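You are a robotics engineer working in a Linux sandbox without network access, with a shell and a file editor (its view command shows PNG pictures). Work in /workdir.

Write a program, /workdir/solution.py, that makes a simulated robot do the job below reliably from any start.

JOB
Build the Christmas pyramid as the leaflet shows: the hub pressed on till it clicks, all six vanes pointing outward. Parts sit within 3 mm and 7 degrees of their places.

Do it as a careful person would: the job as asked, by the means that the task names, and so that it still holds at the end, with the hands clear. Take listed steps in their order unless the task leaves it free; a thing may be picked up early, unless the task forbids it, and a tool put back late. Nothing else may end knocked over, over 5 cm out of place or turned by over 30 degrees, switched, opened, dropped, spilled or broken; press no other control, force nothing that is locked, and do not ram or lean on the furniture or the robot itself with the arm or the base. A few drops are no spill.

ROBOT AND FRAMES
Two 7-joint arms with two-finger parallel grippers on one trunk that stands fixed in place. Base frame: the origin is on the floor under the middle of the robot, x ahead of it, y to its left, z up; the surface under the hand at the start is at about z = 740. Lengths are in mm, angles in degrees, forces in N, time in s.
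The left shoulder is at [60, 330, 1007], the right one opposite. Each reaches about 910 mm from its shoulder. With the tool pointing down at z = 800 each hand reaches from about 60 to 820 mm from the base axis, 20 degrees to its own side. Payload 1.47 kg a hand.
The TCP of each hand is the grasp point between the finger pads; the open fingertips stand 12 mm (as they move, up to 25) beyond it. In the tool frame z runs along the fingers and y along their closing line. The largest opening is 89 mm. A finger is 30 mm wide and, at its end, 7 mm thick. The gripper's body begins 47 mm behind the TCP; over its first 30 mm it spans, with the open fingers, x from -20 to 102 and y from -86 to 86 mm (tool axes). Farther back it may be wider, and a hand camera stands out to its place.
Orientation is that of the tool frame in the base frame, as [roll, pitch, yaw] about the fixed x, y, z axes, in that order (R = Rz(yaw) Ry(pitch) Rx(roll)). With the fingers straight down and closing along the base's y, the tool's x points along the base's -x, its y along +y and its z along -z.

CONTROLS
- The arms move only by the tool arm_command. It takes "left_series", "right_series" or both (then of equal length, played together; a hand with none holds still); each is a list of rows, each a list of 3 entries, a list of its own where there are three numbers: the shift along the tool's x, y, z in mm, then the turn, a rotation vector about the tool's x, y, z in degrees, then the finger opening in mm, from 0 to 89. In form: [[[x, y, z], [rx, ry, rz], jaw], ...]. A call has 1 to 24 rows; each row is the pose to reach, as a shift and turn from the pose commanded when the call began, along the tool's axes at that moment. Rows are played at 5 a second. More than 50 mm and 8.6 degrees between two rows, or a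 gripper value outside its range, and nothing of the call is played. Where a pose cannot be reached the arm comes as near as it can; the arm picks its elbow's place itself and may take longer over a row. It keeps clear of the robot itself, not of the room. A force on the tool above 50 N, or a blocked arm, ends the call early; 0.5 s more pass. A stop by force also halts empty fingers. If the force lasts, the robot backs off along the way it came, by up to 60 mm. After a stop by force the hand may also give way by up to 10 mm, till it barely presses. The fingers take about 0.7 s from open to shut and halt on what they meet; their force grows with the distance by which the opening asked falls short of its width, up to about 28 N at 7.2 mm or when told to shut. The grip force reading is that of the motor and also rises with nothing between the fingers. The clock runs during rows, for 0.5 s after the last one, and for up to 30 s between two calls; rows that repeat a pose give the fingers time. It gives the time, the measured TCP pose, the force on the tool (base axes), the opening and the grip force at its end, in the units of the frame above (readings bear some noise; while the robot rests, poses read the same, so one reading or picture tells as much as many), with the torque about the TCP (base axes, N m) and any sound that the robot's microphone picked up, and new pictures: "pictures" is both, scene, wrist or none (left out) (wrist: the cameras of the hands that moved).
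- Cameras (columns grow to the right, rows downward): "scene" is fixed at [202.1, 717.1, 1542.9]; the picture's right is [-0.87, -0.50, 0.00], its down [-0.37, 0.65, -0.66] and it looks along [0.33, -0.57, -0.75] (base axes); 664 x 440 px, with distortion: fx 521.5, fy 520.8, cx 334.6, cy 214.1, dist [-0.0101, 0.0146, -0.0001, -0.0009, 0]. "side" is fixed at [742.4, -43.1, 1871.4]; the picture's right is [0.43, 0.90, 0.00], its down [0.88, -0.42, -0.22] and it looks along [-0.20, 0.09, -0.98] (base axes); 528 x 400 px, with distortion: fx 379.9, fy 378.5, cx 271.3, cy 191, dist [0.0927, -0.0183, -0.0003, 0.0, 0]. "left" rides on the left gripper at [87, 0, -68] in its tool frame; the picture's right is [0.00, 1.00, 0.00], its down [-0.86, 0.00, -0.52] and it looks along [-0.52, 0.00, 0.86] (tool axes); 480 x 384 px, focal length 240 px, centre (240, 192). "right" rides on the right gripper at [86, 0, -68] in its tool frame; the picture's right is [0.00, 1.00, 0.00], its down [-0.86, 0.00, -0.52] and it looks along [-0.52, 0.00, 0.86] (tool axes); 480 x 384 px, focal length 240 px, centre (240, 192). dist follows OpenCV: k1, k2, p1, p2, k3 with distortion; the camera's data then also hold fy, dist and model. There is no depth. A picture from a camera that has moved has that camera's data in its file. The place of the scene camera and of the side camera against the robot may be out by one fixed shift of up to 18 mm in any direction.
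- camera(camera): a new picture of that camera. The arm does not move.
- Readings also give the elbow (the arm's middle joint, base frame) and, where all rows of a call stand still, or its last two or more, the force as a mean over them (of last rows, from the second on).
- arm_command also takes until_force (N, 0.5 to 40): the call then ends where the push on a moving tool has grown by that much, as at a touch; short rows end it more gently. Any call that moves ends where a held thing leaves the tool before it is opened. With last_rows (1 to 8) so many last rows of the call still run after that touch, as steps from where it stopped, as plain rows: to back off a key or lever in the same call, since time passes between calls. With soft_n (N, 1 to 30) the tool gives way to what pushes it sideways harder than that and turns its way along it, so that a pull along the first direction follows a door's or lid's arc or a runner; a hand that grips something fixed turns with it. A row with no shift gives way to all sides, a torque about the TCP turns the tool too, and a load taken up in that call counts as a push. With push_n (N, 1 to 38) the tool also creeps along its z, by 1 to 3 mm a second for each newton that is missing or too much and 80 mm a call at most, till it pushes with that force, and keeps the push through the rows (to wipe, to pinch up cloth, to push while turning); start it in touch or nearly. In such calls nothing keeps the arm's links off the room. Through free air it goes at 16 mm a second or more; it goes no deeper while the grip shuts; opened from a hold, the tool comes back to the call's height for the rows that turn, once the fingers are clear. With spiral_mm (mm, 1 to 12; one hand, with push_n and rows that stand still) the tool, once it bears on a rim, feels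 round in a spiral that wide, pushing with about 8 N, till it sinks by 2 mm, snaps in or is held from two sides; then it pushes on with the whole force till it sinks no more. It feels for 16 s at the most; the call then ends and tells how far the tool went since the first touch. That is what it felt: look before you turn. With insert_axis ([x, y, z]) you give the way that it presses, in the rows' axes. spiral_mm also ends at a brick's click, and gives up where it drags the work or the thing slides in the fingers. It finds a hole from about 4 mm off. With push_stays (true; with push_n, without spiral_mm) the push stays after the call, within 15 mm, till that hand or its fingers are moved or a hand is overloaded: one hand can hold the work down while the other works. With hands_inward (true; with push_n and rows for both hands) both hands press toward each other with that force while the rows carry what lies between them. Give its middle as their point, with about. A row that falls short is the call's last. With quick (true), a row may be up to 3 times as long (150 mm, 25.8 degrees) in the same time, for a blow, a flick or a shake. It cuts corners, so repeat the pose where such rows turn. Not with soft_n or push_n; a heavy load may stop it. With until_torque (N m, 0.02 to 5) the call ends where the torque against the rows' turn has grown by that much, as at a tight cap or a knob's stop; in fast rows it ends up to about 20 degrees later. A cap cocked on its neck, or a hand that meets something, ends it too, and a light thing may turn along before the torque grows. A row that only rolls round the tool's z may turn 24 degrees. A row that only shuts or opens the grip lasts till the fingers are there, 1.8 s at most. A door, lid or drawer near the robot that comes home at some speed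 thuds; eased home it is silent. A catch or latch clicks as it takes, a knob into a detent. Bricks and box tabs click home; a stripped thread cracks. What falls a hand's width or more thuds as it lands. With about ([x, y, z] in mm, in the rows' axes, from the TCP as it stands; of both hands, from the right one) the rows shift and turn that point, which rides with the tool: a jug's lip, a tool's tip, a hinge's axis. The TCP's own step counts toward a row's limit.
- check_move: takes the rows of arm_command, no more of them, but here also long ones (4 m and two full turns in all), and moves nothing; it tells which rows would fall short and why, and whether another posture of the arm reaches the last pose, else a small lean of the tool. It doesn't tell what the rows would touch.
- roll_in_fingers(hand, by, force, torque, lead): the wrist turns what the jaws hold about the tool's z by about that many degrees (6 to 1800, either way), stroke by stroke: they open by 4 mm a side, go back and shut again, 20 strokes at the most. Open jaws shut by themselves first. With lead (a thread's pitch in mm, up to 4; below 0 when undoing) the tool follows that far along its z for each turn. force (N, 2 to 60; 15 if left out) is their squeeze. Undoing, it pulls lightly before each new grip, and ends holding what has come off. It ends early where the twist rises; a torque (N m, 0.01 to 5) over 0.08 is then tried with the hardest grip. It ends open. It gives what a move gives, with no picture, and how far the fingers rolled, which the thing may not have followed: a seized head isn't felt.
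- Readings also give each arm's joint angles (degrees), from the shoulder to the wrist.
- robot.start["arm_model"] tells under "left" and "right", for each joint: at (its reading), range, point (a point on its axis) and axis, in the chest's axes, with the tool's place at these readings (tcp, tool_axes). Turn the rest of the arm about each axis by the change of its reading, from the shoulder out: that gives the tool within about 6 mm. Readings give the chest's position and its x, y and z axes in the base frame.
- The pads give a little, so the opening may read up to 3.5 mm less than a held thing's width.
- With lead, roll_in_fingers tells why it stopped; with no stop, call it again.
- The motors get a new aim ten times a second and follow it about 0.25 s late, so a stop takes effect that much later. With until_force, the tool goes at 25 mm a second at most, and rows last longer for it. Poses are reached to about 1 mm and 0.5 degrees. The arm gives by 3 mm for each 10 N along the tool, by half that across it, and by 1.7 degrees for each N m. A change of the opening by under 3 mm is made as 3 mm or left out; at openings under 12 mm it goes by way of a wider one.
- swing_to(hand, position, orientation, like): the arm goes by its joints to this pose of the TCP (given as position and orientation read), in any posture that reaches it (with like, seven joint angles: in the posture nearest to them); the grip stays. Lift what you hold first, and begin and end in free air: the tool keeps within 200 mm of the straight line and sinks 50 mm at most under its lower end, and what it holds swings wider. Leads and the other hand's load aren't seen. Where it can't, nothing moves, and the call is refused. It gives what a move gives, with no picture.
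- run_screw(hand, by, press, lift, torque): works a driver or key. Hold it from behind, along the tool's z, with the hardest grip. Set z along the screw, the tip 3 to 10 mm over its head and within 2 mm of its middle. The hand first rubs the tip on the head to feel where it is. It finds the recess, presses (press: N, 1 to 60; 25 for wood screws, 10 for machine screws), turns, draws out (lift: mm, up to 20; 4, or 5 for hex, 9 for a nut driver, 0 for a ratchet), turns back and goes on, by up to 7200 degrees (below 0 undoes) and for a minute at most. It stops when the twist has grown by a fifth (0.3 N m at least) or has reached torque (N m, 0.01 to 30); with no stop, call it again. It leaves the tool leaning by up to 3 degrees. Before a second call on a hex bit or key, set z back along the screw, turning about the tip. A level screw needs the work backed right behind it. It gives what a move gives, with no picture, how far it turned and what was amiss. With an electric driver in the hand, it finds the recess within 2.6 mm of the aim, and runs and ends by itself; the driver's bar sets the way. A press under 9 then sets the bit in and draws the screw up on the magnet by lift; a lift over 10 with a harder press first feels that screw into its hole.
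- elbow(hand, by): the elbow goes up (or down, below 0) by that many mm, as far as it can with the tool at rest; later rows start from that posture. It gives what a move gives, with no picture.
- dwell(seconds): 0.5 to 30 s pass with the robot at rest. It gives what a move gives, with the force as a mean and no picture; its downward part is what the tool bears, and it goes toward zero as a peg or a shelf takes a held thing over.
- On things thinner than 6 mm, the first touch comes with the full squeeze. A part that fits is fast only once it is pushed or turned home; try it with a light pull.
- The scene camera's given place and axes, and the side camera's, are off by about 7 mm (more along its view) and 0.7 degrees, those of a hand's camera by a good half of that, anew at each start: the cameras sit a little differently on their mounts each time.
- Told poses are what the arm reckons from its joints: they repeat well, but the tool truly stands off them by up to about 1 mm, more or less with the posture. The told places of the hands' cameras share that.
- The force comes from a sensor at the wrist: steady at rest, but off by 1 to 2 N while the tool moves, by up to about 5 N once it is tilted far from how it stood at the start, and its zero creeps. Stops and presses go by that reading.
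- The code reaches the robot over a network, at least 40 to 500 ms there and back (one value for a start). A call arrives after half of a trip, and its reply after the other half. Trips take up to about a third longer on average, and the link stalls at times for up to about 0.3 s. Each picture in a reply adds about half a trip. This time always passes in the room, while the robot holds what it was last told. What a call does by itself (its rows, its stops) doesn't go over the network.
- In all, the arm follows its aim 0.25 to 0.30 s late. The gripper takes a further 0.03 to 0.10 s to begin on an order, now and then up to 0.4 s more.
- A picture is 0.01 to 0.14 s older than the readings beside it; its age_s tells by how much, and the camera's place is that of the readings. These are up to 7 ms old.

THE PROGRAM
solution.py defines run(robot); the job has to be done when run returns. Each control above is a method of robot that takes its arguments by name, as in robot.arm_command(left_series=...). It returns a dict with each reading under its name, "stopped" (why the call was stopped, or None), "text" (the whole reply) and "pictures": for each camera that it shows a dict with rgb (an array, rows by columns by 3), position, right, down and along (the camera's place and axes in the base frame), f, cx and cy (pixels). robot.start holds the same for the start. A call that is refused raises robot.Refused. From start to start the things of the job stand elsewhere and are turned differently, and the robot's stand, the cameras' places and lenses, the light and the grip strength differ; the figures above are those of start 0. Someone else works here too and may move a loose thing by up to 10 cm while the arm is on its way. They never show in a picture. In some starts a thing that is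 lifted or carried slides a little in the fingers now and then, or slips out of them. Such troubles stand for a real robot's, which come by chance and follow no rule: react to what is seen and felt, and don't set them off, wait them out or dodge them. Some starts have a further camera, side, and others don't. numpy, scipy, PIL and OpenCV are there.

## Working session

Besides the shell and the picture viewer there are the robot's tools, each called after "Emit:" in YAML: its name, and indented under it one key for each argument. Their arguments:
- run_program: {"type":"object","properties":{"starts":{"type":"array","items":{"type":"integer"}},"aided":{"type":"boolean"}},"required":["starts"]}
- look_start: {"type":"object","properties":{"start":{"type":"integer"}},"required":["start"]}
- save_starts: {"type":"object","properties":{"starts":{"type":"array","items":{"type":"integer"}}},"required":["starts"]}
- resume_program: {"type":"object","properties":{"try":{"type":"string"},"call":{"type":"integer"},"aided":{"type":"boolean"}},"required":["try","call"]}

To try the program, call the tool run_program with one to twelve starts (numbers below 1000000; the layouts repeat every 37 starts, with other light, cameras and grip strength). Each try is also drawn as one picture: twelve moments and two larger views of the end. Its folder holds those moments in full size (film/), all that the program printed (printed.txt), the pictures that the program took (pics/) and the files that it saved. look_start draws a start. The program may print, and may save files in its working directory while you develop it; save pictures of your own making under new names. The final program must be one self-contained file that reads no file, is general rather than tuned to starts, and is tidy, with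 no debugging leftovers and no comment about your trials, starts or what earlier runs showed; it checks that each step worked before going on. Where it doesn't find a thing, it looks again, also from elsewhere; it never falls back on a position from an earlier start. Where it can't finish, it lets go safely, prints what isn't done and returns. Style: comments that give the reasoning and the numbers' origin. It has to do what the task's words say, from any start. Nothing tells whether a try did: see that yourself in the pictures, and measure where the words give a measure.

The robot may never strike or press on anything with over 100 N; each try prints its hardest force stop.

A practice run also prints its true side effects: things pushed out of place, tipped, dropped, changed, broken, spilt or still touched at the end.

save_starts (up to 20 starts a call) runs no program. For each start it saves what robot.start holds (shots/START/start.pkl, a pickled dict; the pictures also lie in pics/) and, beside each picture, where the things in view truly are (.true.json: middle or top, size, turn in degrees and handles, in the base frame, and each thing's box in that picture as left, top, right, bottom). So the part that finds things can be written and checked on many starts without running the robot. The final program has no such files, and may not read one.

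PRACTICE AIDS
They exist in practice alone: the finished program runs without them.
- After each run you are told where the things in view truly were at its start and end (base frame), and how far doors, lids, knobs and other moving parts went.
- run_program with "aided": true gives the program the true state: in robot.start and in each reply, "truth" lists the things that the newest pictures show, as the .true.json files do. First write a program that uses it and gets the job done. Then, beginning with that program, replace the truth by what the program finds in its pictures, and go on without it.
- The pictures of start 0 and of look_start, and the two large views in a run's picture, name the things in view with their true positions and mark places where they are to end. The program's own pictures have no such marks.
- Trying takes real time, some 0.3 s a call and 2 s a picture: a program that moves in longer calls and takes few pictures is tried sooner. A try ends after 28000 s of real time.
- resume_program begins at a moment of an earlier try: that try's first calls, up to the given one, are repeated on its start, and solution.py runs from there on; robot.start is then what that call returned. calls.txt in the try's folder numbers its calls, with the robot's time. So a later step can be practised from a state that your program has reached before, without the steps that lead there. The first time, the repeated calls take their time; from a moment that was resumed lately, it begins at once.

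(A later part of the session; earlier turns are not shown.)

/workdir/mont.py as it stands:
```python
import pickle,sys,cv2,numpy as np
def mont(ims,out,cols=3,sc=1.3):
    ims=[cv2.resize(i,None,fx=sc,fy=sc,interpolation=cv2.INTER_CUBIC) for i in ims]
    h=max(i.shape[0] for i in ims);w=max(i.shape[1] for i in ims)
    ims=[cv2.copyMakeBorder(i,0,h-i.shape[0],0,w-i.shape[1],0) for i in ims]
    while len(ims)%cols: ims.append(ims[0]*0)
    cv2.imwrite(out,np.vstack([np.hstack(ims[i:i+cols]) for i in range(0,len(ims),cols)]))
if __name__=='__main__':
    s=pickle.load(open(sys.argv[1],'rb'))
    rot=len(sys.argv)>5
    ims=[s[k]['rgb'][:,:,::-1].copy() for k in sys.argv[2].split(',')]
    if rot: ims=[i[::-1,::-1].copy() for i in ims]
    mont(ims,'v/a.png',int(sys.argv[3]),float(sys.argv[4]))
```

View /workdir/v/s0.png

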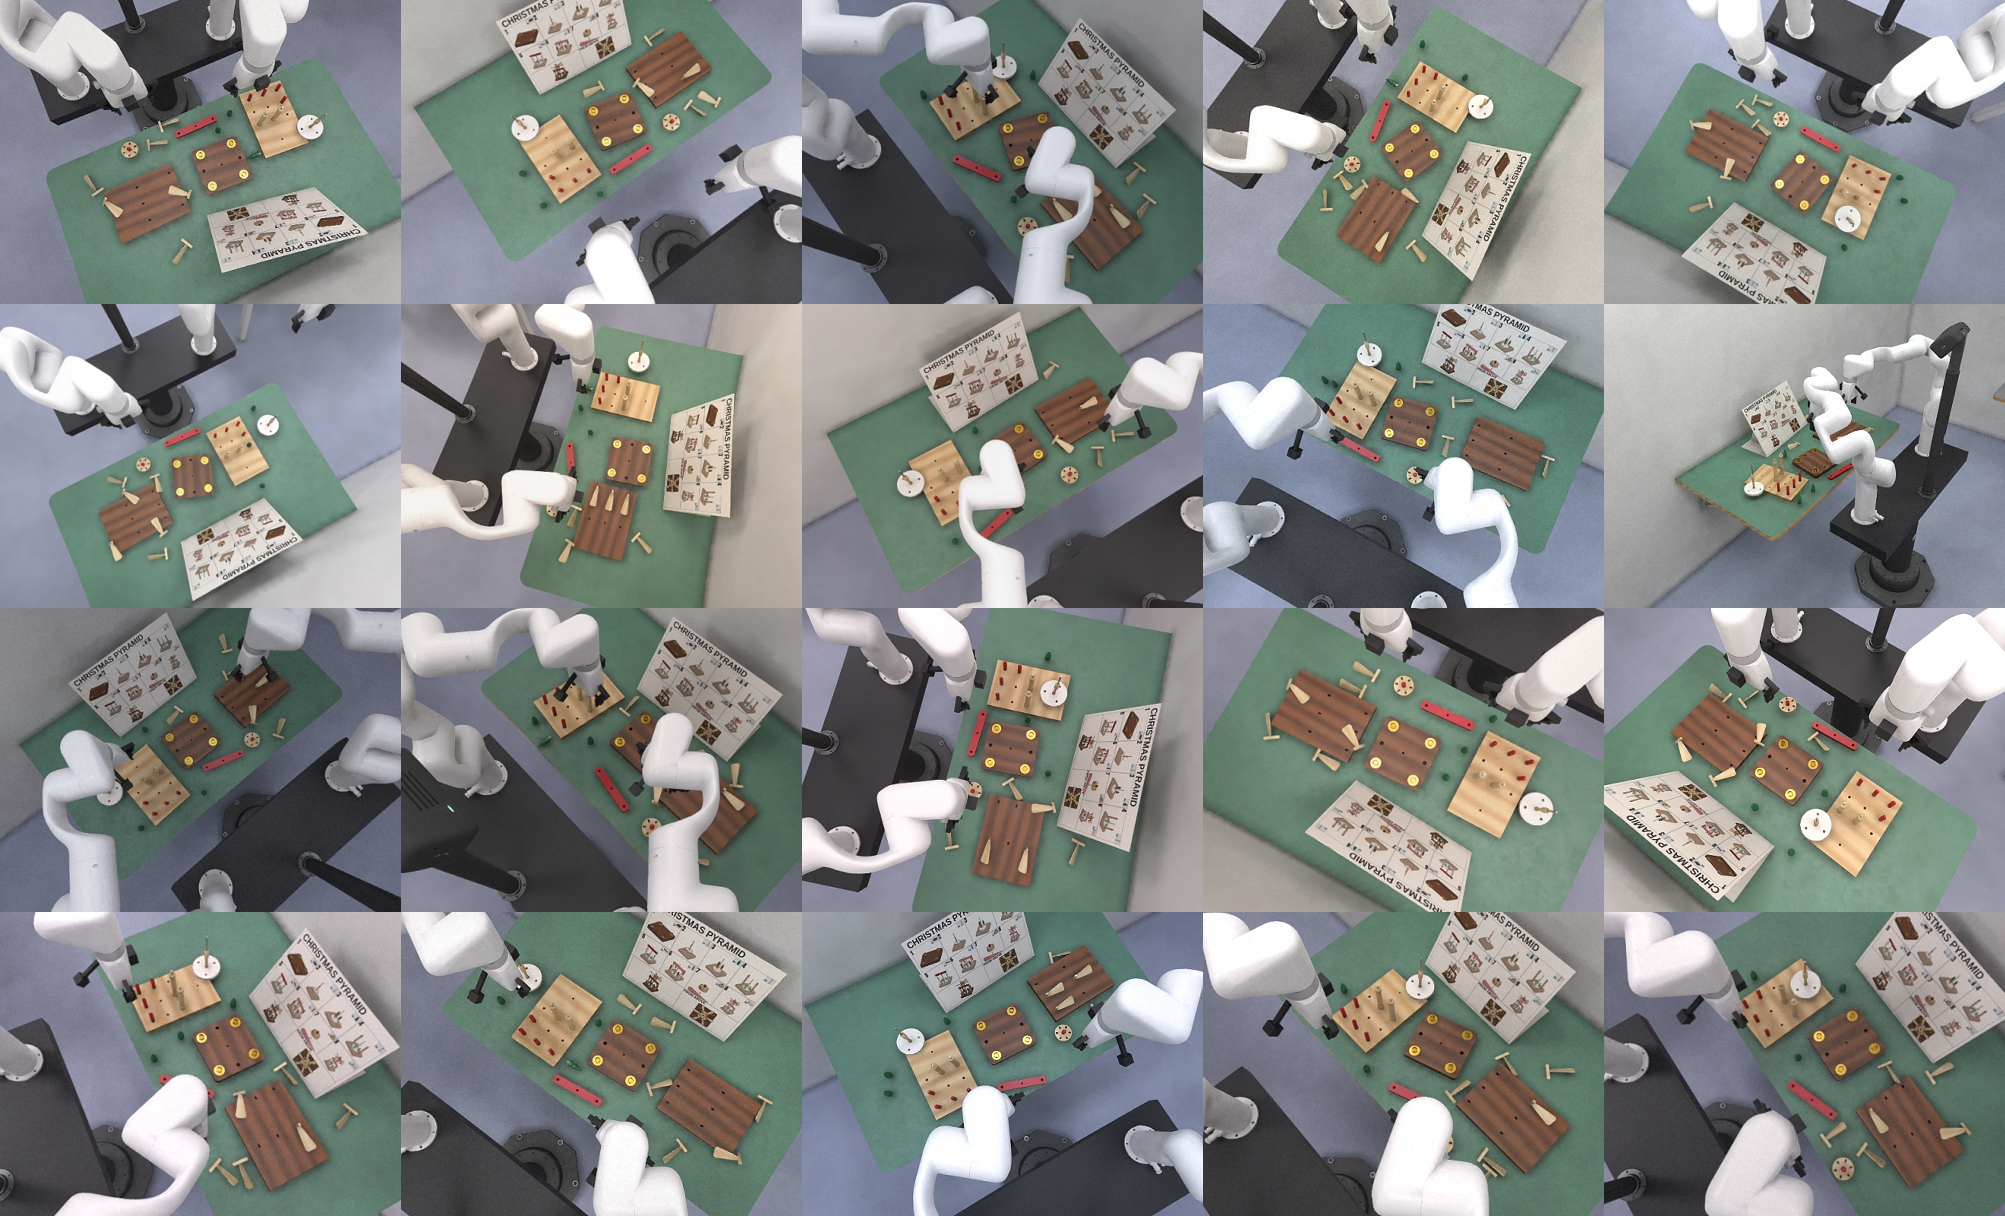

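View /workdir/v/s1.png

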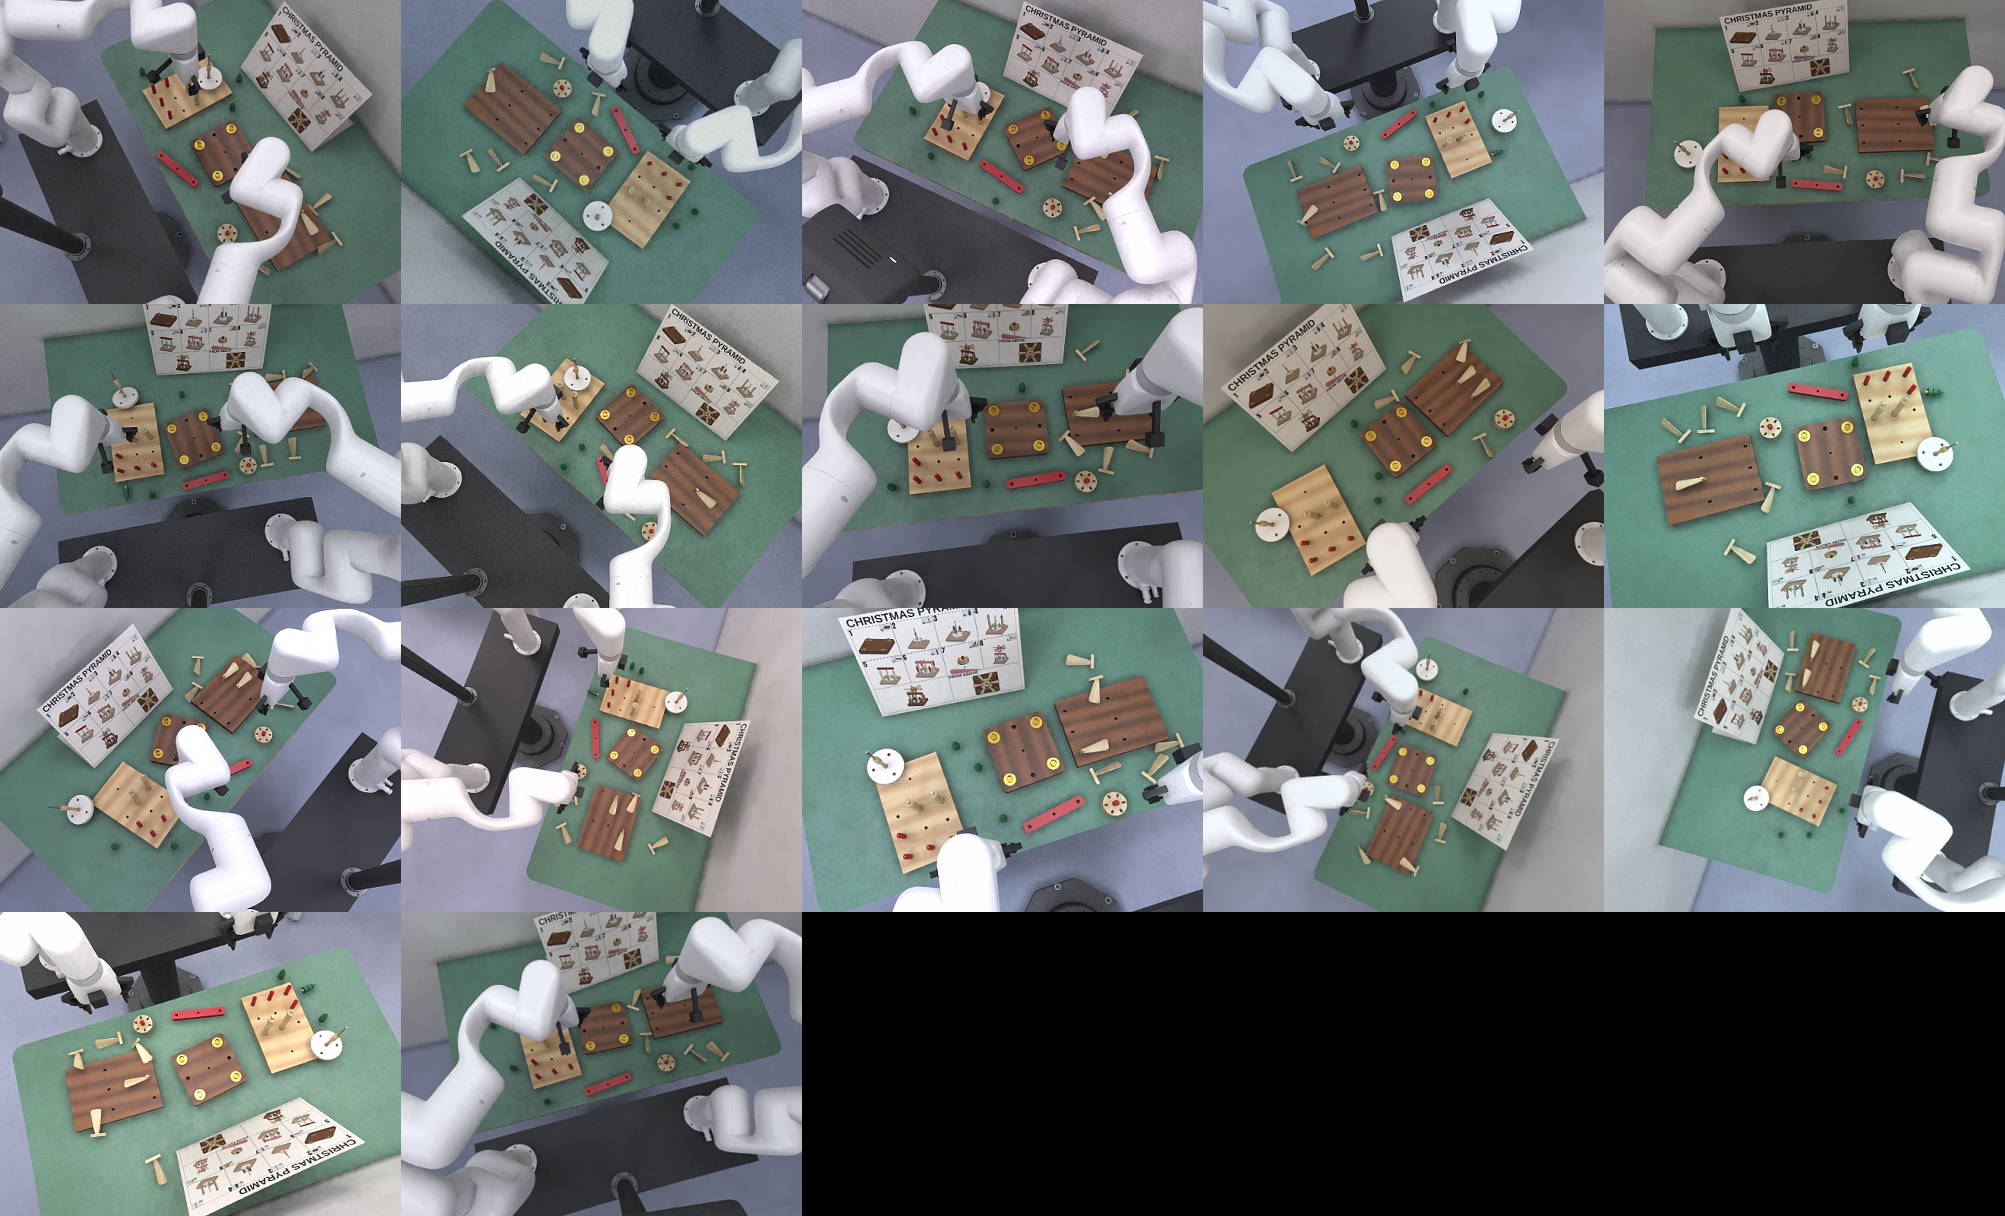

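```bash
cd /workdir; cat > lib0.py <<'E'
import numpy as np, pickle, time
from scipy.spatial.transform import Rotation as Rot
import cv2
np.set_printoptions(precision=2,suppress=True,linewidth=200)
def rpy(o): return Rot.from_euler('xyz',o,degrees=True).as_matrix()
def rv(v): return Rot.from_rotvec(np.radians(np.asarray(v,float))).as_matrix()
DOWN=np.diag([-1.,1,-1])
def down(yaw=0,pitch=0,roll=0):
    return rv([0,0,yaw])@rv([0,-pitch,0])@rv([roll,0,0])@DOWN
class Arm:
    def __init__(s,robot,side):
        s.r=robot;s.side=side;s.take(robot.start);s.cp=s.p.copy();s.cR=s.R.copy();s.jaw=89
    def take(s,r):
        s.last=r
        s.p=np.array(r[s.side+'_position'],float);s.R=rpy(r[s.side+'_orientation']);s.w=r[s.side+'_width'];s.f=np.array(r[s.side+'_force']);s.q=r[s.side+'_joint angles']
    def move(s,p=None,R=None,jaw=None,step=45,rstep=8,pic=None,hold=0,**kw):
        p=s.cp if p is None else np.array(p,float);R=s.cR if R is None else R
        if jaw is not None: s.jaw=jaw
        w=Rot.from_matrix(s.cR.T@R).as_rotvec()
        n=int(max(1,np.ceil(np.linalg.norm(p-s.cp)/step),np.ceil(np.degrees(np.linalg.norm(w))/rstep)))
        P=[(s.cp+(p-s.cp)*(i+1)/n,s.cR@Rot.from_rotvec(w*(i+1)/n).as_matrix()) for i in range(n)]
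        P+=[P[-1]]*hold
        while P:
            k=min(len(P),24); c,P=P[:k],P[k:]
            rows=[[(s.cR.T@(a-s.cp)).tolist(),np.degrees(Rot.from_matrix(s.cR.T@b).as_rotvec()).tolist(),s.jaw] for a,b in c]
            r=s.r.arm_command(**{s.side+'_series':rows},pictures=(pic if pic and not P else 'none'),**kw)
            s.take(r); s.cp,s.cR=c[-1]
            if r['stopped'] or (np.linalg.norm(s.cp-s.p)>3 and not kw):
                print('STOP',r['stopped'],s.cp-s.p,extra(r)); s.cp,s.cR=s.p.copy(),s.R.copy(); break
        return r
    def swing(s,p,R,like=None):
        kw={} if like is None else dict(like=list(map(float,like)))
        t=s.last['t']
        try: r=s.r.swing_to(hand=s.side,position=list(map(float,p)),orientation=Rot.from_matrix(R).as_euler('xyz',degrees=True).tolist(),**kw)
        except s.r.Refused as e:
            print('REFUSED',s.side,np.round(p),e); return False
        s.take(r);s.cp=np.array(p,float);s.cR=R
        print('swing',s.side,np.round(p),s.p-p,round(np.degrees(Rot.from_matrix(s.R.T@R).magnitude()),2),r['t'],s.q,r['stopped'],extra(r))
        return True
    def campose(s,target,dist,R):
        return np.array(target,float)-R@(np.array([87,0,-68])+dist*np.array([-.517,0,.856]))
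def extra(r):
    return [l for l in r['text'].split('\n') if not l.startswith(('t:','left_','right_','chest'))]
SH={}
def snap(robot,side,name):
    r=robot.camera(camera=side)
    d=dict(r['pictures'][side]);d['side']=side
    d['read']={k:v for k,v in r.items() if k not in('pictures',)}
    SH[name]=d
    return r
def save(): pickle.dump(SH,open('shots.pkl','wb'))
E
cat lib0.py > solution.py; cat >> solution.py <<'E'
def run(robot):
    L=Arm(robot,'left');Rr=Arm(robot,'right')
    def S(a,name):
        r=snap(robot,a.side,name); SH[name]['arms']={b.side:(b.p.copy(),b.R.copy(),b.w,b.q) for b in(L,Rr)}; return r
    # calibration views of the base
    for a,o in((L,Rr),(Rr,L)):
        sg=1 if a is L else -1
        o.swing([330,-sg*480,1050],down())
        for k,(yaw,pit,roll,d,dx) in enumerate([(0,-10,0,220,0),(0,25,0,230,0),(-70*sg,0,0,220,0),(50*sg,0,0,220,0),(0,-10,-25*sg,240,0),(-120*sg,-10,0,220,0),(0,0,0,330,0),(0,-10,0,170,0)]):
            R=down(yaw,pit,roll);p=a.campose([608,77,762],d,R)
            if k==0: a.swing(p+[0,0,150],R)
            a.move(a.cp+[0,0,0]);
            a.move(p,R,hold=1); r=S(a,f'cal{a.side}{k}')
            if k==0: print(r['text'])
        for j in(60,30,0):
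            a.move(jaw=j,hold=3);S(a,f'jaw{a.side}{j}');print(j,a.w)
        a.move(a.cp+[0,0,200],jaw=89)
    # gripper geometry
    Rr.swing([330,-400,1050],down())
    L.swing([430,120,1000],down())
    R=down(90,59);Rr.swing(Rr.campose([430,120,1080],300,R),R)
    S(Rr,'g_side')
    Rr.move(Rr.campose([430,120,1010],220,R));S(Rr,'g_side_near')
    L.move(jaw=0,hold=3);S(Rr,'g_side_near0')
    L.move(R=down(-90),jaw=89);S(Rr,'g_back_near')
    for j in(50,20,0):
        L.move(jaw=j,hold=3);S(Rr,f'g_back_near{j}');print(j,L.w)
    Rr.move(Rr.campose([430,120,1080],300,R));S(Rr,'g_back0')
    L.move(jaw=89,hold=3);S(Rr,'g_back')
    # parts in hand
    def pick(name,p,R,jaw,show):
        L.move([L.cp[0],L.cp[1],1050]);L.move([p[0],p[1],1050],R,jaw=jaw);L.move(p,hold=1);S(L,name+'_pre')
        r=L.move(jaw=0,hold=1);print(name,L.w,r['left_grasp_force'],L.f,r['t'],extra(r));S(L,name+'_grip')
        L.move([p[0],p[1],1080]);L.move(show,down(0),hold=2);print(L.f,L.last.get('left_mean force'))
        S(L,name+'_own');S(Rr,name+'_side')
        L.move(R=down(-60),hold=1);S(Rr,name+'_side2')
        L.move([p[0],p[1],1080],R);L.move(np.array(p)+[0,0,25]);r=L.move(np.array(p)+[0,0,-3],step=3,until_force=4);print('back',L.p-p,L.f,extra(r))
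        L.move(jaw=jaw,hold=2);L.move([p[0],p[1],1050])
    L.move(R=down(0))
    Rr.move(Rr.campose([430,120,990],220,R))
    pick('candle',[413,290,803],down(0),35,[430,120,1020])
    pick('post',[523,282,872],down(0),40,[430,120,1045])
    pick('fir',[432,195,766],down(0),45,[430,120,1000])
    pick('spindle',[617,450,900],down(0),35,[430,120,1060])
    L.swing([330,480,1050],down())
    # drag the base by a cup
    Rr.swing([450,-100,1050],down())
    c=np.array([608,77,0])+rv([0,0,-94])@np.array([70,-65,0])
    Rr.move([c[0],c[1],850],jaw=60,hold=1);S(Rr,'cup0')
    Rr.move([c[0],c[1],790]);S(Rr,'cup1');r=Rr.move(jaw=0,hold=2);print(Rr.w,Rr.f)
    r=Rr.move(Rr.cp+[0,0,6],step=2,hold=3);print('lift',Rr.f,r['right_moment']);Rr.move(Rr.cp+[0,0,-6],step=2)
    r=Rr.move(Rr.cp+[80,0,0],step=8,hold=0);print('drag',Rr.f,r['right_moment'],extra(r))
    Rr.move(jaw=60,hold=2);Rr.move(Rr.cp+[0,0,150])
    save()
E
```

```text
(no output)
```

Emit:
run_program:
  starts: [0]
  aided: true

```text
start 0: the program ran to its end; ended at 230 s after 168 calls; force stops 0; side effects: none; picture: runs/004_start0/film.png
truly, at the start (base frame, mm): pyramid base middle [608.0, 77.0, 760.0], turned -94.0 degrees; platter spindle middle [617.0, 450.0, 833.0], turned -9.0 degrees; little fir middle [476.0, 123.0, 770.0], turned 63.0 degrees; little fir middle [627.0, 206.0, 751.0], turned 178.0 degrees; little fir middle [432.0, 195.0, 770.0], turned -3.0 degrees; turned post middle [527.0, 342.0, 822.0], turned -94.0 degrees; turned post middle [523.0, 282.0, 822.0], turned -94.0 degrees; red bridge bar middle [423.0, 50.0, 748.0], turned -90.0 degrees; red candle middle [422.0, 410.0, 781.0], turned -94.0 degrees; red candle middle [418.0, 350.0, 781.0],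 turned -94.0 degrees; red candle middle [413.0, 290.0, 781.0], turned -94.0 degrees; red candle middle [477.0, 406.0, 781.0], turned -94.0 degrees; wooden vane middle [426.0, -116.0, 749.0], turned 72.0 degrees; wooden vane middle [368.0, -41.0, 749.0], turned 84.0 degrees; wooden vane middle [635.0, -110.0, 760.0], turned -129.0 degrees; wooden vane middle [585.0, -360.0, 760.0], turned 28.0 degrees
truly, at the end (base frame, mm): pyramid base middle [661.0, 91.0, 760.0], turned -74.0 degrees; platter spindle middle [617.0, 449.0, 833.0], turned -11.0 degrees; little fir middle [476.0, 123.0, 770.0], turned 63.0 degrees; little fir middle [628.0, 210.0, 751.0], turned -180.0 degrees; little fir middle [432.0, 196.0, 770.0], turned -14.0 degrees; turned post middle [527.0, 342.0, 822.0], turned -94.0 degrees; turned post middle [523.0, 282.0, 822.0], turned -101.0 degrees; red bridge bar middle [423.0, 50.0, 748.0], turned -90.0 degrees; red candle middle [422.0, 410.0, 781.0], turned -94.0 degrees; red candle middle [418.0, 350.0, 781.0], turned -94.0 degrees; red candle middle [413.0, 290.0, 781.0], turned -100.0 degrees; red candle middle [477.0, 406.0, 781.0], turned -94.0 degrees; wooden vane middle [426.0, -116.0, 749.0], turned 72.0 degrees; wooden vane middle [368.0, -41.0, 749.0], turned 84.0 degrees; wooden vane middle [635.0, -110.0, 760.0], turned -129.0 degrees; wooden vane middle [585.0, -360.0, 760.0], turned 28.0 degrees
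e tool's z of: [50.0, -340.0]", "stopped in row 10 (left hand): the force on the tool changed by as much as was asked; the commanded pose now lies on the row's line, as far along as the tool got"]
back [0.1 0.5 1.9] [0.6 0.3 0.9] ["left joints allow a turn about the tool's z of: [50.0, -340.0]", "stopped in row 10 (left hand): the force on the tool changed by as much as was asked; the commanded pose now lies on the row's line, as far along as the tool got"]
fir 22.8 28.0 [0.2 0.2 0.6] 168.1 ["left joints allow a turn about the tool's z of: [60.0, -280.0]"]
[0.3 0.5 0.8] [0.43, -0.14, 0.4]
STOP stopped in row 10 (left hand): the force on the tool changed by as much as was asked; the commanded pose now lies on the row's line, as far along as the tool got [ 0.5 -0.6 -2.2] ["left joints allow a turn about the tool's z of: [60.0, -280.0]", "stopped in row 10 (left hand): the force on the tool changed by as much as was asked; the commanded pose now lies on the row's line, as far along as the tool got"]
back [-0.5  0.6 -0.8] [0.2 0.  1.1] ["left joints allow a turn about the tool's z of: [60.0, -280.0]", "stopped in row 10 (left hand): the force on the tool changed by as much as was asked; the commanded pose now lies on the row's line, as far along as the tool got"]
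spindle 6.0 27.6 [0.3 0.  0.7] 192.0 ["left joints allow a turn about the tool's z of: [20.0, -350.0]"]
[ 0.   0.1 -0.3] [-0.11, -0.6, -0.38]
STOP stopped in row 9 (left hand): the force on the tool changed by as much as was asked; the commanded pose now lies on the row's line, as far along as the tool got [-0.3  0.4 -8.7] ["left joints allow a turn about the tool's z of: [20.0, -330.0]", "stopped in row 9 (left hand): the force on the tool changed by as much as was asked; the commanded pose now lies on the row's line, as far along as the tool got"]
back [ 0.3 -0.4  5.7] [0.3 0.1 1.2] ["left joints allow a turn about the tool's z of: [20.0, -330.0]", "stopped in row 9 (left hand): the force on the tool changed by as much as was asked; the commanded pose now lies on the row's line, as far along as the tool got"]
swing left [ 330  480 1050] [-0.3 -0.5 -0.1] 0.14 211.2 [73.8, -84.8, -42.3, 126.3, -52.7, 122.6, -146.4] None []
swing right [ 450 -100 1050] [ 0.  -0.1 -0.3] 0.2 216.2 [43.0, -5.2, -11.7, 109.0, -1.3, 76.3, -148.4] None []
18.9 [0.1 3.2 0.4]
lift [-2.1 -0.5 -3.6] [-0.06, -0.03, 0.09]
drag [-5.9 -1.8  0.5] [0.02, -0.07, 0.08] ["right joints allow a turn about the tool's z of: [350.0, -40.0]"]
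```

```bash
cd /workdir; cat $(ls -d runs/* | tail -1)/printed.txt | cut -c1-260
```

```text
swing right [ 330 -480 1050] [ 0.   0.  -0.7] 0.1 1.7 [52.6, -65.4, -45.7, 129.3, -42.0, 103.2, -162.0] None []
swing left [ 603.   77. 1035.] [ 0.34 -0.3   0.06] 0.38 3.9 [10.5, 39.6, 25.4, 51.1, -10.8, 100.4, -149.2] None []
taken
STOP None [10.95  4.43  2.62] ['left hand out of reach, approached as far as the arm can: row 9 (row 9: joint 7 at its end (1 is at the shoulder); short by 3.0 mm and 3.0 degrees)', "left joints allow a turn about the tool's z of: [0.0, -350.0]"]
STOP None [  9.92 -31.29  -3.46] ['left hand out of reach, approached as far as the arm can: row 8 (row 8: joint 7 at its end (1 is at the shoulder); short by 4.0 mm and 8.0 degrees)', "left joints allow a turn about the tool's z of: [0.0, -350.0]"]
60 60.0
30 29.9
0 0.0
swing left [ 330  480 1050] [ 0.3 -0.1 -0.1] 0.24 43.9 [-64.0, -38.3, 25.5, 133.1, 15.6, 82.5, 134.3] None []
REFUSED right [ 603.   77. 1035.] it found no way there; nothing moved
STOP None [ 2.36  1.9  -0.66] ['right hand out of reach, approached as far as the arm can: row 15 (row 15: the arm is stretched; short by 3.0 mm and 0.0 degrees)', "right joints allow a turn about the tool's z of: [330.0, -30.0]"]
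taken
STOP None [ 7.45 -0.83  2.52] ['right hand out of reach, approached as far as the arm can: row 10 (row 10: joint 7 at its end (1 is at the shoulder); short by 8.0 mm and 8.0 degrees)', "right joints allow a turn about the tool's z of: [350.0, 0.0]"]
STOP None [ 9.82 30.39 -3.26] ['right hand out of reach, approached as far as the arm can: row 8 (row 8: joint 7 at its end (1 is at the shoulder); short by 4.0 mm and 9.0 degrees)', "right joints allow a turn about the tool's z of: [350.0, 0.0]"]
STOP None [  9.78   1.4  -12.5 ] ['right hand out of reach, approached as far as the arm can: row 4 (row 4: the arm is stretched; short by 17.0 mm and 1.0 degrees)', "right joints allow a turn about the tool's z of: [310.0, -40.0]"]
60 60.0
30 29.9
0 0.0
STOP None [  1.7   0.4 189. ] ['right hand out of reach, approached as far as the arm can: row 1 (row 1: the arm is stretched; short by 29.0 mm and 0.0 degrees)', "right joints allow a turn about the tool's z of: [310.0, -40.0]"]
swing right [ 330 -400 1050] [0.2 0.4 0. ] 0.1 87.5 [-102.5, -76.3, 41.6, 131.9, 44.2, 112.5, 109.8] None []
swing left [ 430  120 1000] [-0.1  0.1  0.2] 0.25 93.8 [46.4, -10.1, -15.6, 121.9, -3.1, 67.7, -147.8] None []
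swing right [ 430.  -77. 1119.] [0.2  0.01 0.33] 0.26 95.7 [-42.2, -27.4, 40.3, 127.5, 75.4, 90.5, 72.0] None []
50 49.6
20 20.1
0 0.0
STOP None [17.   1.8  0. ] ["left joints allow a turn about the tool's z of: [80.0, -330.0]"]
candle 13.6 27.8 [0.2 0.2 0.7] 121.7 ["left joints allow a turn about the tool's z of: [60.0, -290.0]"]
[0.5 0.3 0.6] [0.61, -0.27, 0.48]
STOP stopped in row 10 (left hand): the force on the tool changed by as much as was asked; the commanded pose now lies on the row's line, as far along as the tool got [ 0.4  0.3 -3.4] ["left joints allow a turn about the tool's z of: [50.0, -290.0]", "stopped 
back [-0.4 -0.3  0.4] [ 0.1 -0.2  1.2] ["left joints allow a turn about the tool's z of: [50.0, -290.0]", "stopped in row 10 (left hand): the force on the tool changed by as much as was asked; the commanded pose now lies on the row's line, as far along as the 
post 20.4 27.6 [0.2 0.1 0.9] 144.1 ["left joints allow a turn about the tool's z of: [50.0, -340.0]"]
[0.2 0.  0.3] [0.2, -0.4, 0.19]
STOP stopped in row 10 (left hand): the force on the tool changed by as much as was asked; the commanded pose now lies on the row's line, as far along as the tool got [-0.1 -0.5 -4.9] ["left joints allow a turn about the tool's z of: [50.0, -340.0]", "stopped 
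back [0.1 0.5 1.9] [0.6 0.3 0.9] ["left joints allow a turn about the tool's z of: [50.0, -340.0]", "stopped in row 10 (left hand): the force on the tool changed by as much as was asked; the commanded pose now lies on the row's line, as far along as the tool g
fir 22.8 28.0 [0.2 0.2 0.6] 168.1 ["left joints allow a turn about the tool's z of: [60.0, -280.0]"]
[0.3 0.5 0.8] [0.43, -0.14, 0.4]
STOP stopped in row 10 (left hand): the force on the tool changed by as much as was asked; the commanded pose now lies on the row's line, as far along as the tool got [ 0.5 -0.6 -2.2] ["left joints allow a turn about the tool's z of: [60.0, -280.0]", "stopped 
back [-0.5  0.6 -0.8] [0.2 0.  1.1] ["left joints allow a turn about the tool's z of: [60.0, -280.0]", "stopped in row 10 (left hand): the force on the tool changed by as much as was asked; the commanded pose now lies on the row's line, as far along as the too
spindle 6.0 27.6 [0.3 0.  0.7] 192.0 ["left joints allow a turn about the tool's z of: [20.0, -350.0]"]
[ 0.   0.1 -0.3] [-0.11, -0.6, -0.38]
STOP stopped in row 9 (left hand): the force on the tool changed by as much as was asked; the commanded pose now lies on the row's line, as far along as the tool got [-0.3  0.4 -8.7] ["left joints allow a turn about the tool's z of: [20.0, -330.0]", "stopped i
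back [ 0.3 -0.4  5.7] [0.3 0.1 1.2] ["left joints allow a turn about the tool's z of: [20.0, -330.0]", "stopped in row 9 (left hand): the force on the tool changed by as much as was asked; the commanded pose now lies on the row's line, as far along as the tool
swing left [ 330  480 1050] [-0.3 -0.5 -0.1] 0.14 211.2 [73.8, -84.8, -42.3, 126.3, -52.7, 122.6, -146.4] None []
swing right [ 450 -100 1050] [ 0.  -0.1 -0.3] 0.2 216.2 [43.0, -5.2, -11.7, 109.0, -1.3, 76.3, -148.4] None []
18.9 [0.1 3.2 0.4]
lift [-2.1 -0.5 -3.6] [-0.06, -0.03, 0.09]
drag [-5.9 -1.8  0.5] [0.02, -0.07, 0.08] ["right joints allow a turn about the tool's z of: [350.0, -40.0]"]
```

```bash
cd /workdir; python3 mont.py runs/004_start0/shots.pkl g_side,g_side_near,g_back,g_back_near,g_back_near20,g_back_near0 3 1.38 r; cp v/a.png v/b.png;  python3 mont.py runs/004_start0/shots.pkl candle_side,post_side,fir_side,spindle_side,candle_own,post_own,fir_own,spindle_own 4 1.04 r
```

```text
(no output)
```

View /workdir/v/b.png

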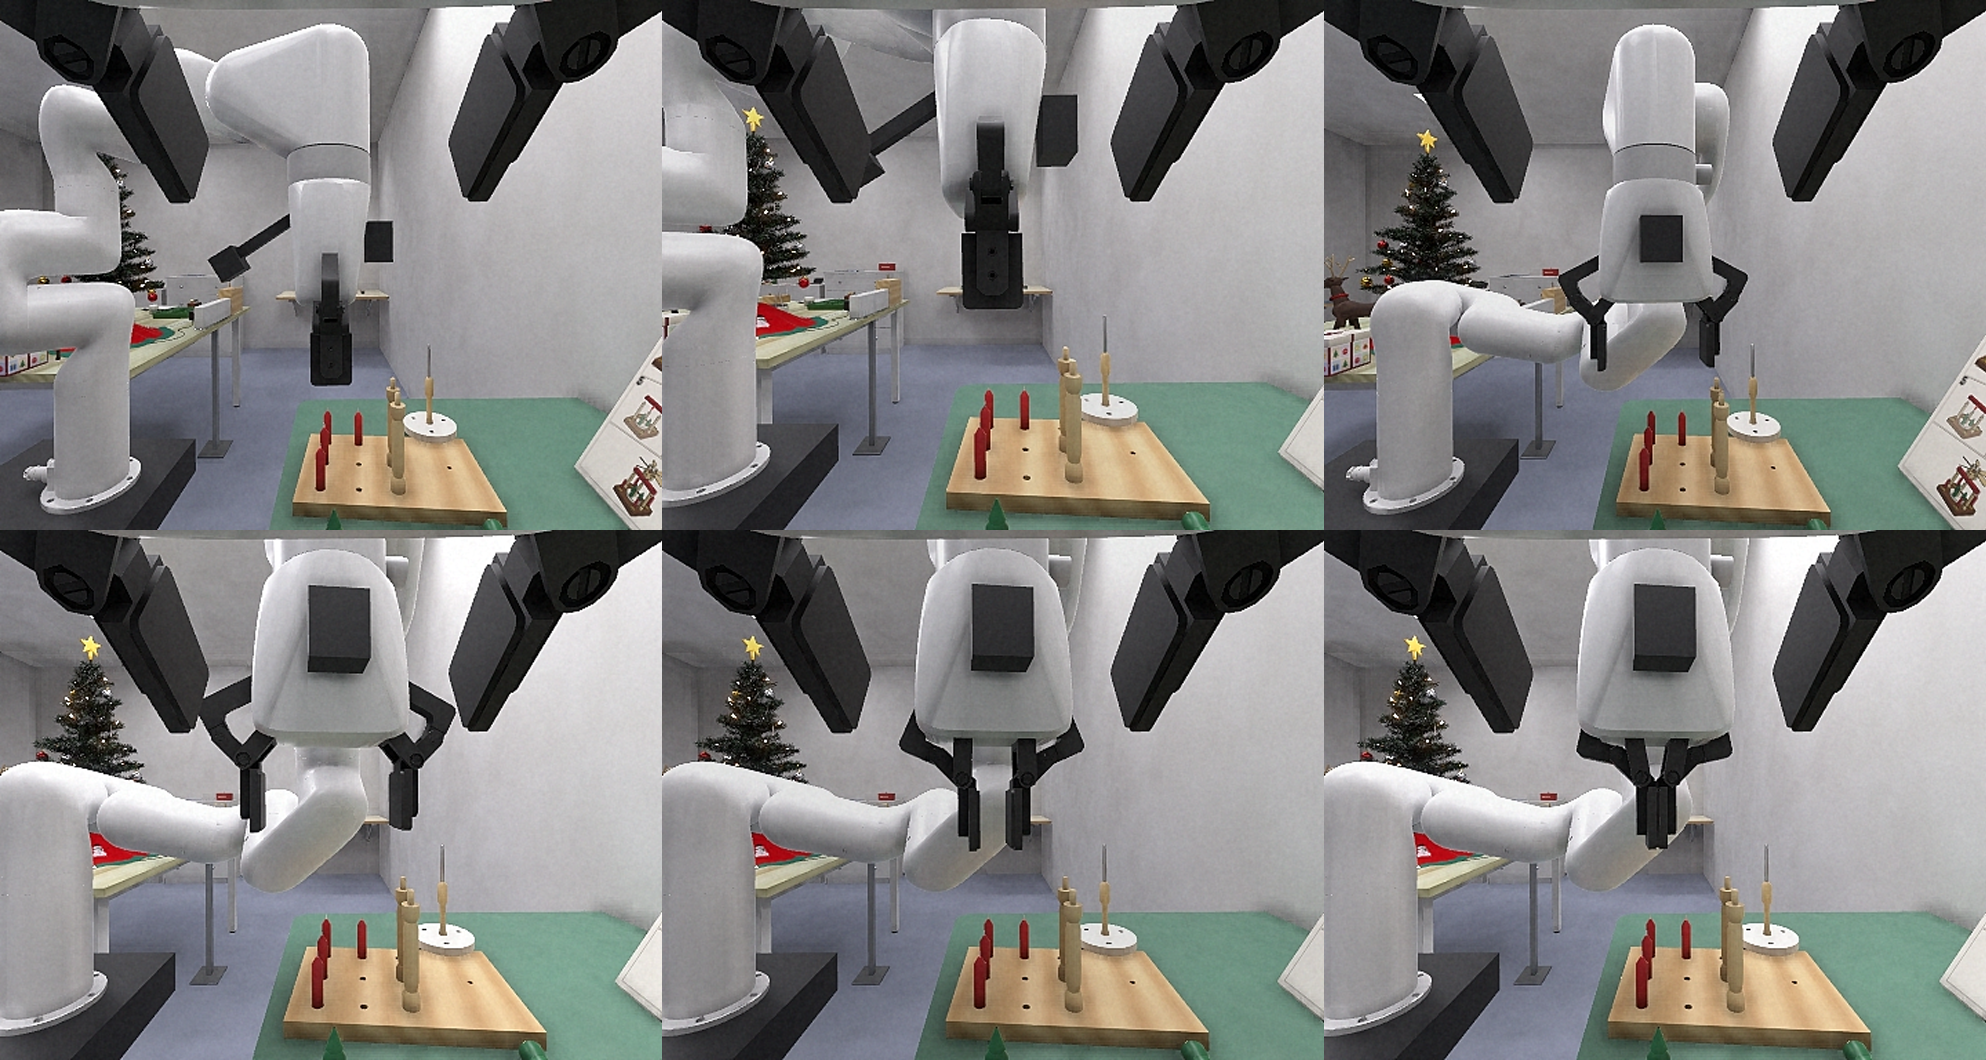

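View /workdir/v/a.png

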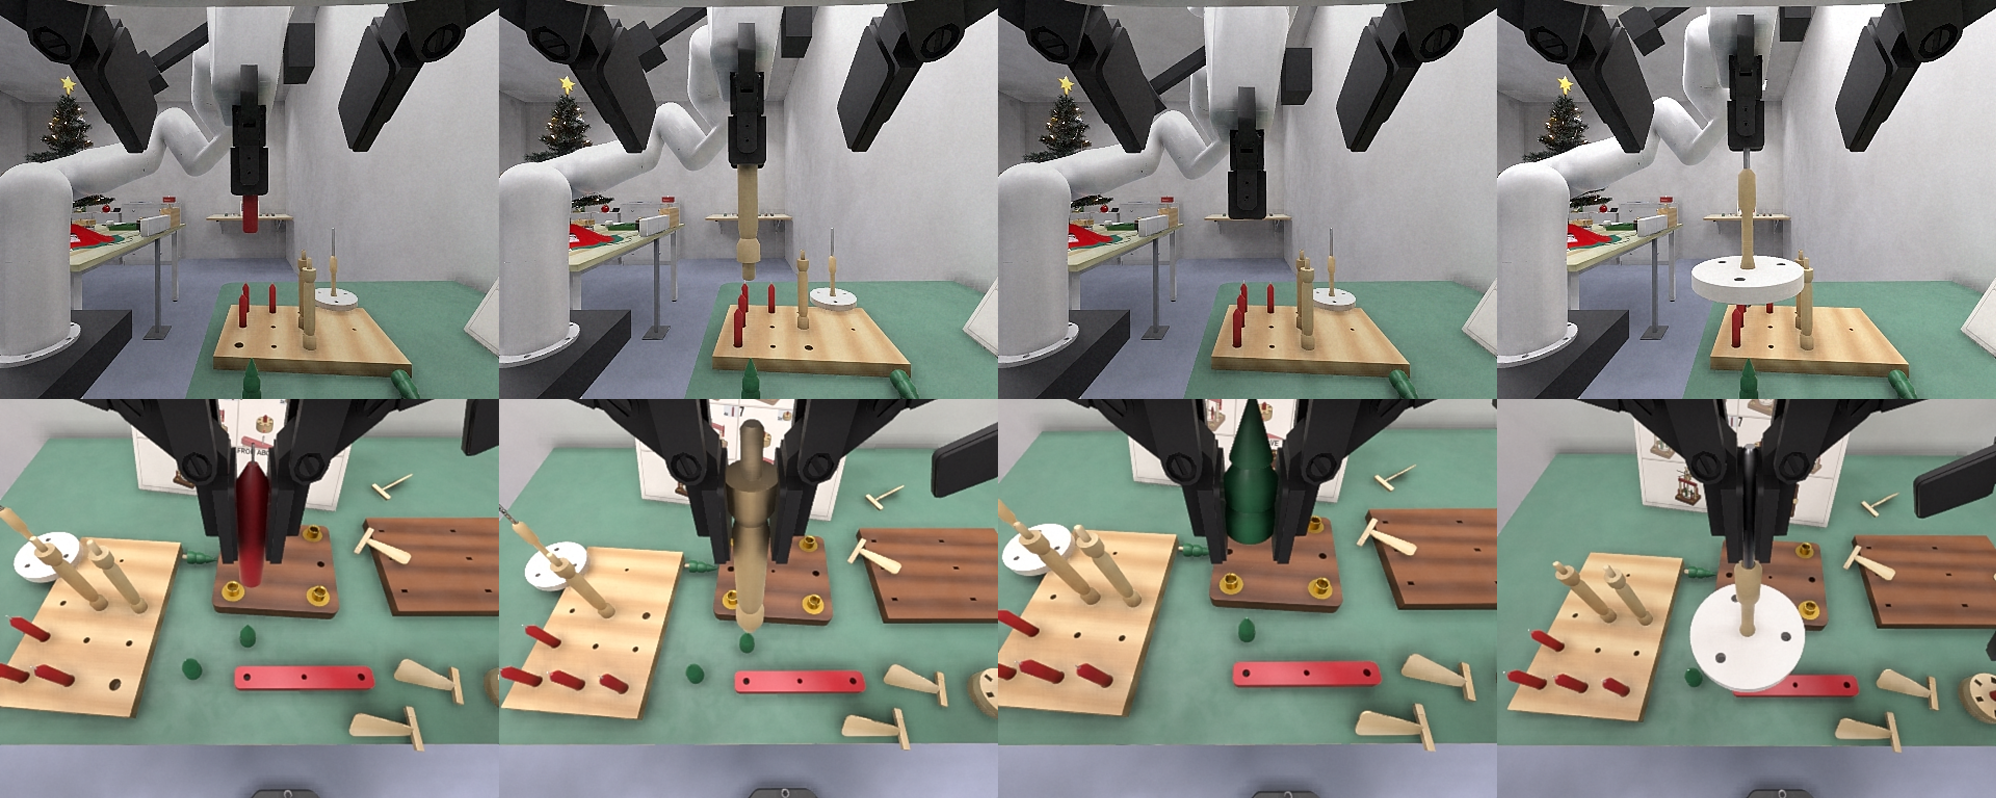

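```bash
cd /workdir; cat > cal.py <<'E'
from lib0 import *
import sys
from scipy.optimize import least_squares
from scipy import ndimage as ni
def cam(p,d=None):
    C=np.c_[p['right'],p['down'],p['along']];u,_,v=np.linalg.svd(C);C=u@v;t=np.array(p['position'],float)
    if d is not None: t=t+C@d[:3];C=C@rv(d[3:])
    return C,t
def proj(p,X,d=None):
    C,t=cam(p,d);Y=(np.asarray(X)-t)@C
    return Y[...,:2]/Y[...,2:]*p['f']+[p['cx'],p['cy']]
def onz(p,uv,z,d=None):
    C,t=cam(p,d);r=C@np.r_[(np.array(uv)-[p['cx'],p['cy']])/p['f'],1]
    return t+r*(z-t[2])/r[2]
def holes(p):
    g=(p['rgb'][:,:,0].astype(np.float32)/255)
    bg=cv2.morphologyEx(cv2.GaussianBlur(g,(0,0),1),cv2.MORPH_CLOSE,cv2.getStructuringElement(cv2.MORPH_ELLIPSE,(25,25)))
    r=g/np.maximum(bg,.05)
    lab,n=ni.label((r<.62)&(bg>.25));out=[]
    for i,sl in enumerate(ni.find_objects(lab)):
        m=lab==i+1;a=m.sum()
        if a<12 or a>600: continue
        yy,xx=np.nonzero(m);ev=np.linalg.eigvalsh(np.cov(xx,yy))
        if a/(4*np.pi*np.sqrt(ev.prod()+1e-9))<.95 or ev[1]>5*ev[0]: continue
        md=ni.binary_dilation(m,iterations=2);ring=ni.binary_dilation(md,iterations=2)&~md
        if g[ring].std()>.12*g[ring].mean(): continue
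        b=np.median(g[ring]);w=np.clip((b*.9-g)/(b*.45),0,1)*md
        y,x=ni.center_of_mass(w);out.append((x,y))
    return out
if __name__=='__main__':
    S=pickle.load(open(sys.argv[1],'rb'))
    for k,p in list(S.items())[:14]:
        a=p['side'];R=rpy(p['read'][a+'_orientation']);C,t=cam(p)
        print(k,R.T@(t-p['read'][a+'_position']),np.degrees(Rot.from_matrix(R.T@C).as_rotvec()),len(holes(p)))
    for side in('left','right'):
        obs=[];pts=[]
        names=[k for k in S if k.startswith('cal'+side)]
        for k in names:
            for uv in holes(S[k]):
                X=onz(S[k],uv,759)
                j=[i for i,q in enumerate(pts) if np.linalg.norm(q-X)<12]
                if not j: pts.append(X);j=[len(pts)-1]
                obs.append((k,j[0],np.array(uv)))
        cnt=np.bincount([o[1] for o in obs]);keep=[i for i in range(len(pts)) if cnt[i]>=3]
        obs=[(k,keep.index(j),uv) for k,j,uv in obs if j in keep];P=np.array(pts)[keep]
        def res(x):
            X=x[6:].reshape(-1,3)
            return np.concatenate([proj(S[k],X[j],x[:6])-.5-uv for k,j,uv in obs]+[x[:3]/30,x[3:6]/3])
        r=least_squares(res,np.r_[np.zeros(6),P.ravel()],loss='soft_l1',f_scale=.5)
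        cov=np.linalg.inv(r.jac.T@r.jac)*.3**2
        print(side,r.x[:6],'+-',np.sqrt(np.diag(cov))[:6],'rms',np.sqrt(np.mean(r.fun**2)),len(obs))
        print(np.c_[r.x[6:].reshape(-1,3),cnt[keep]])
        for k in names:
            e=np.array([r.fun[2*i:2*i+2] for i,o in enumerate(obs) if o[0]==k]); print(k,len(e),e.mean(0),e.std(0))
E
python3 cal.py runs/004_start0/shots.pkl
```

```text
Traceback (most recent call last):
  File "/workdir/cal.py", line 33, in <module>
    a=p['side'];R=rpy(p['read'][a+'_orientation']);C,t=cam(p)
                      ~~~~~~~~~^^^^^^^^^^^^^^^^^^
KeyError: 'left_orientation'
```

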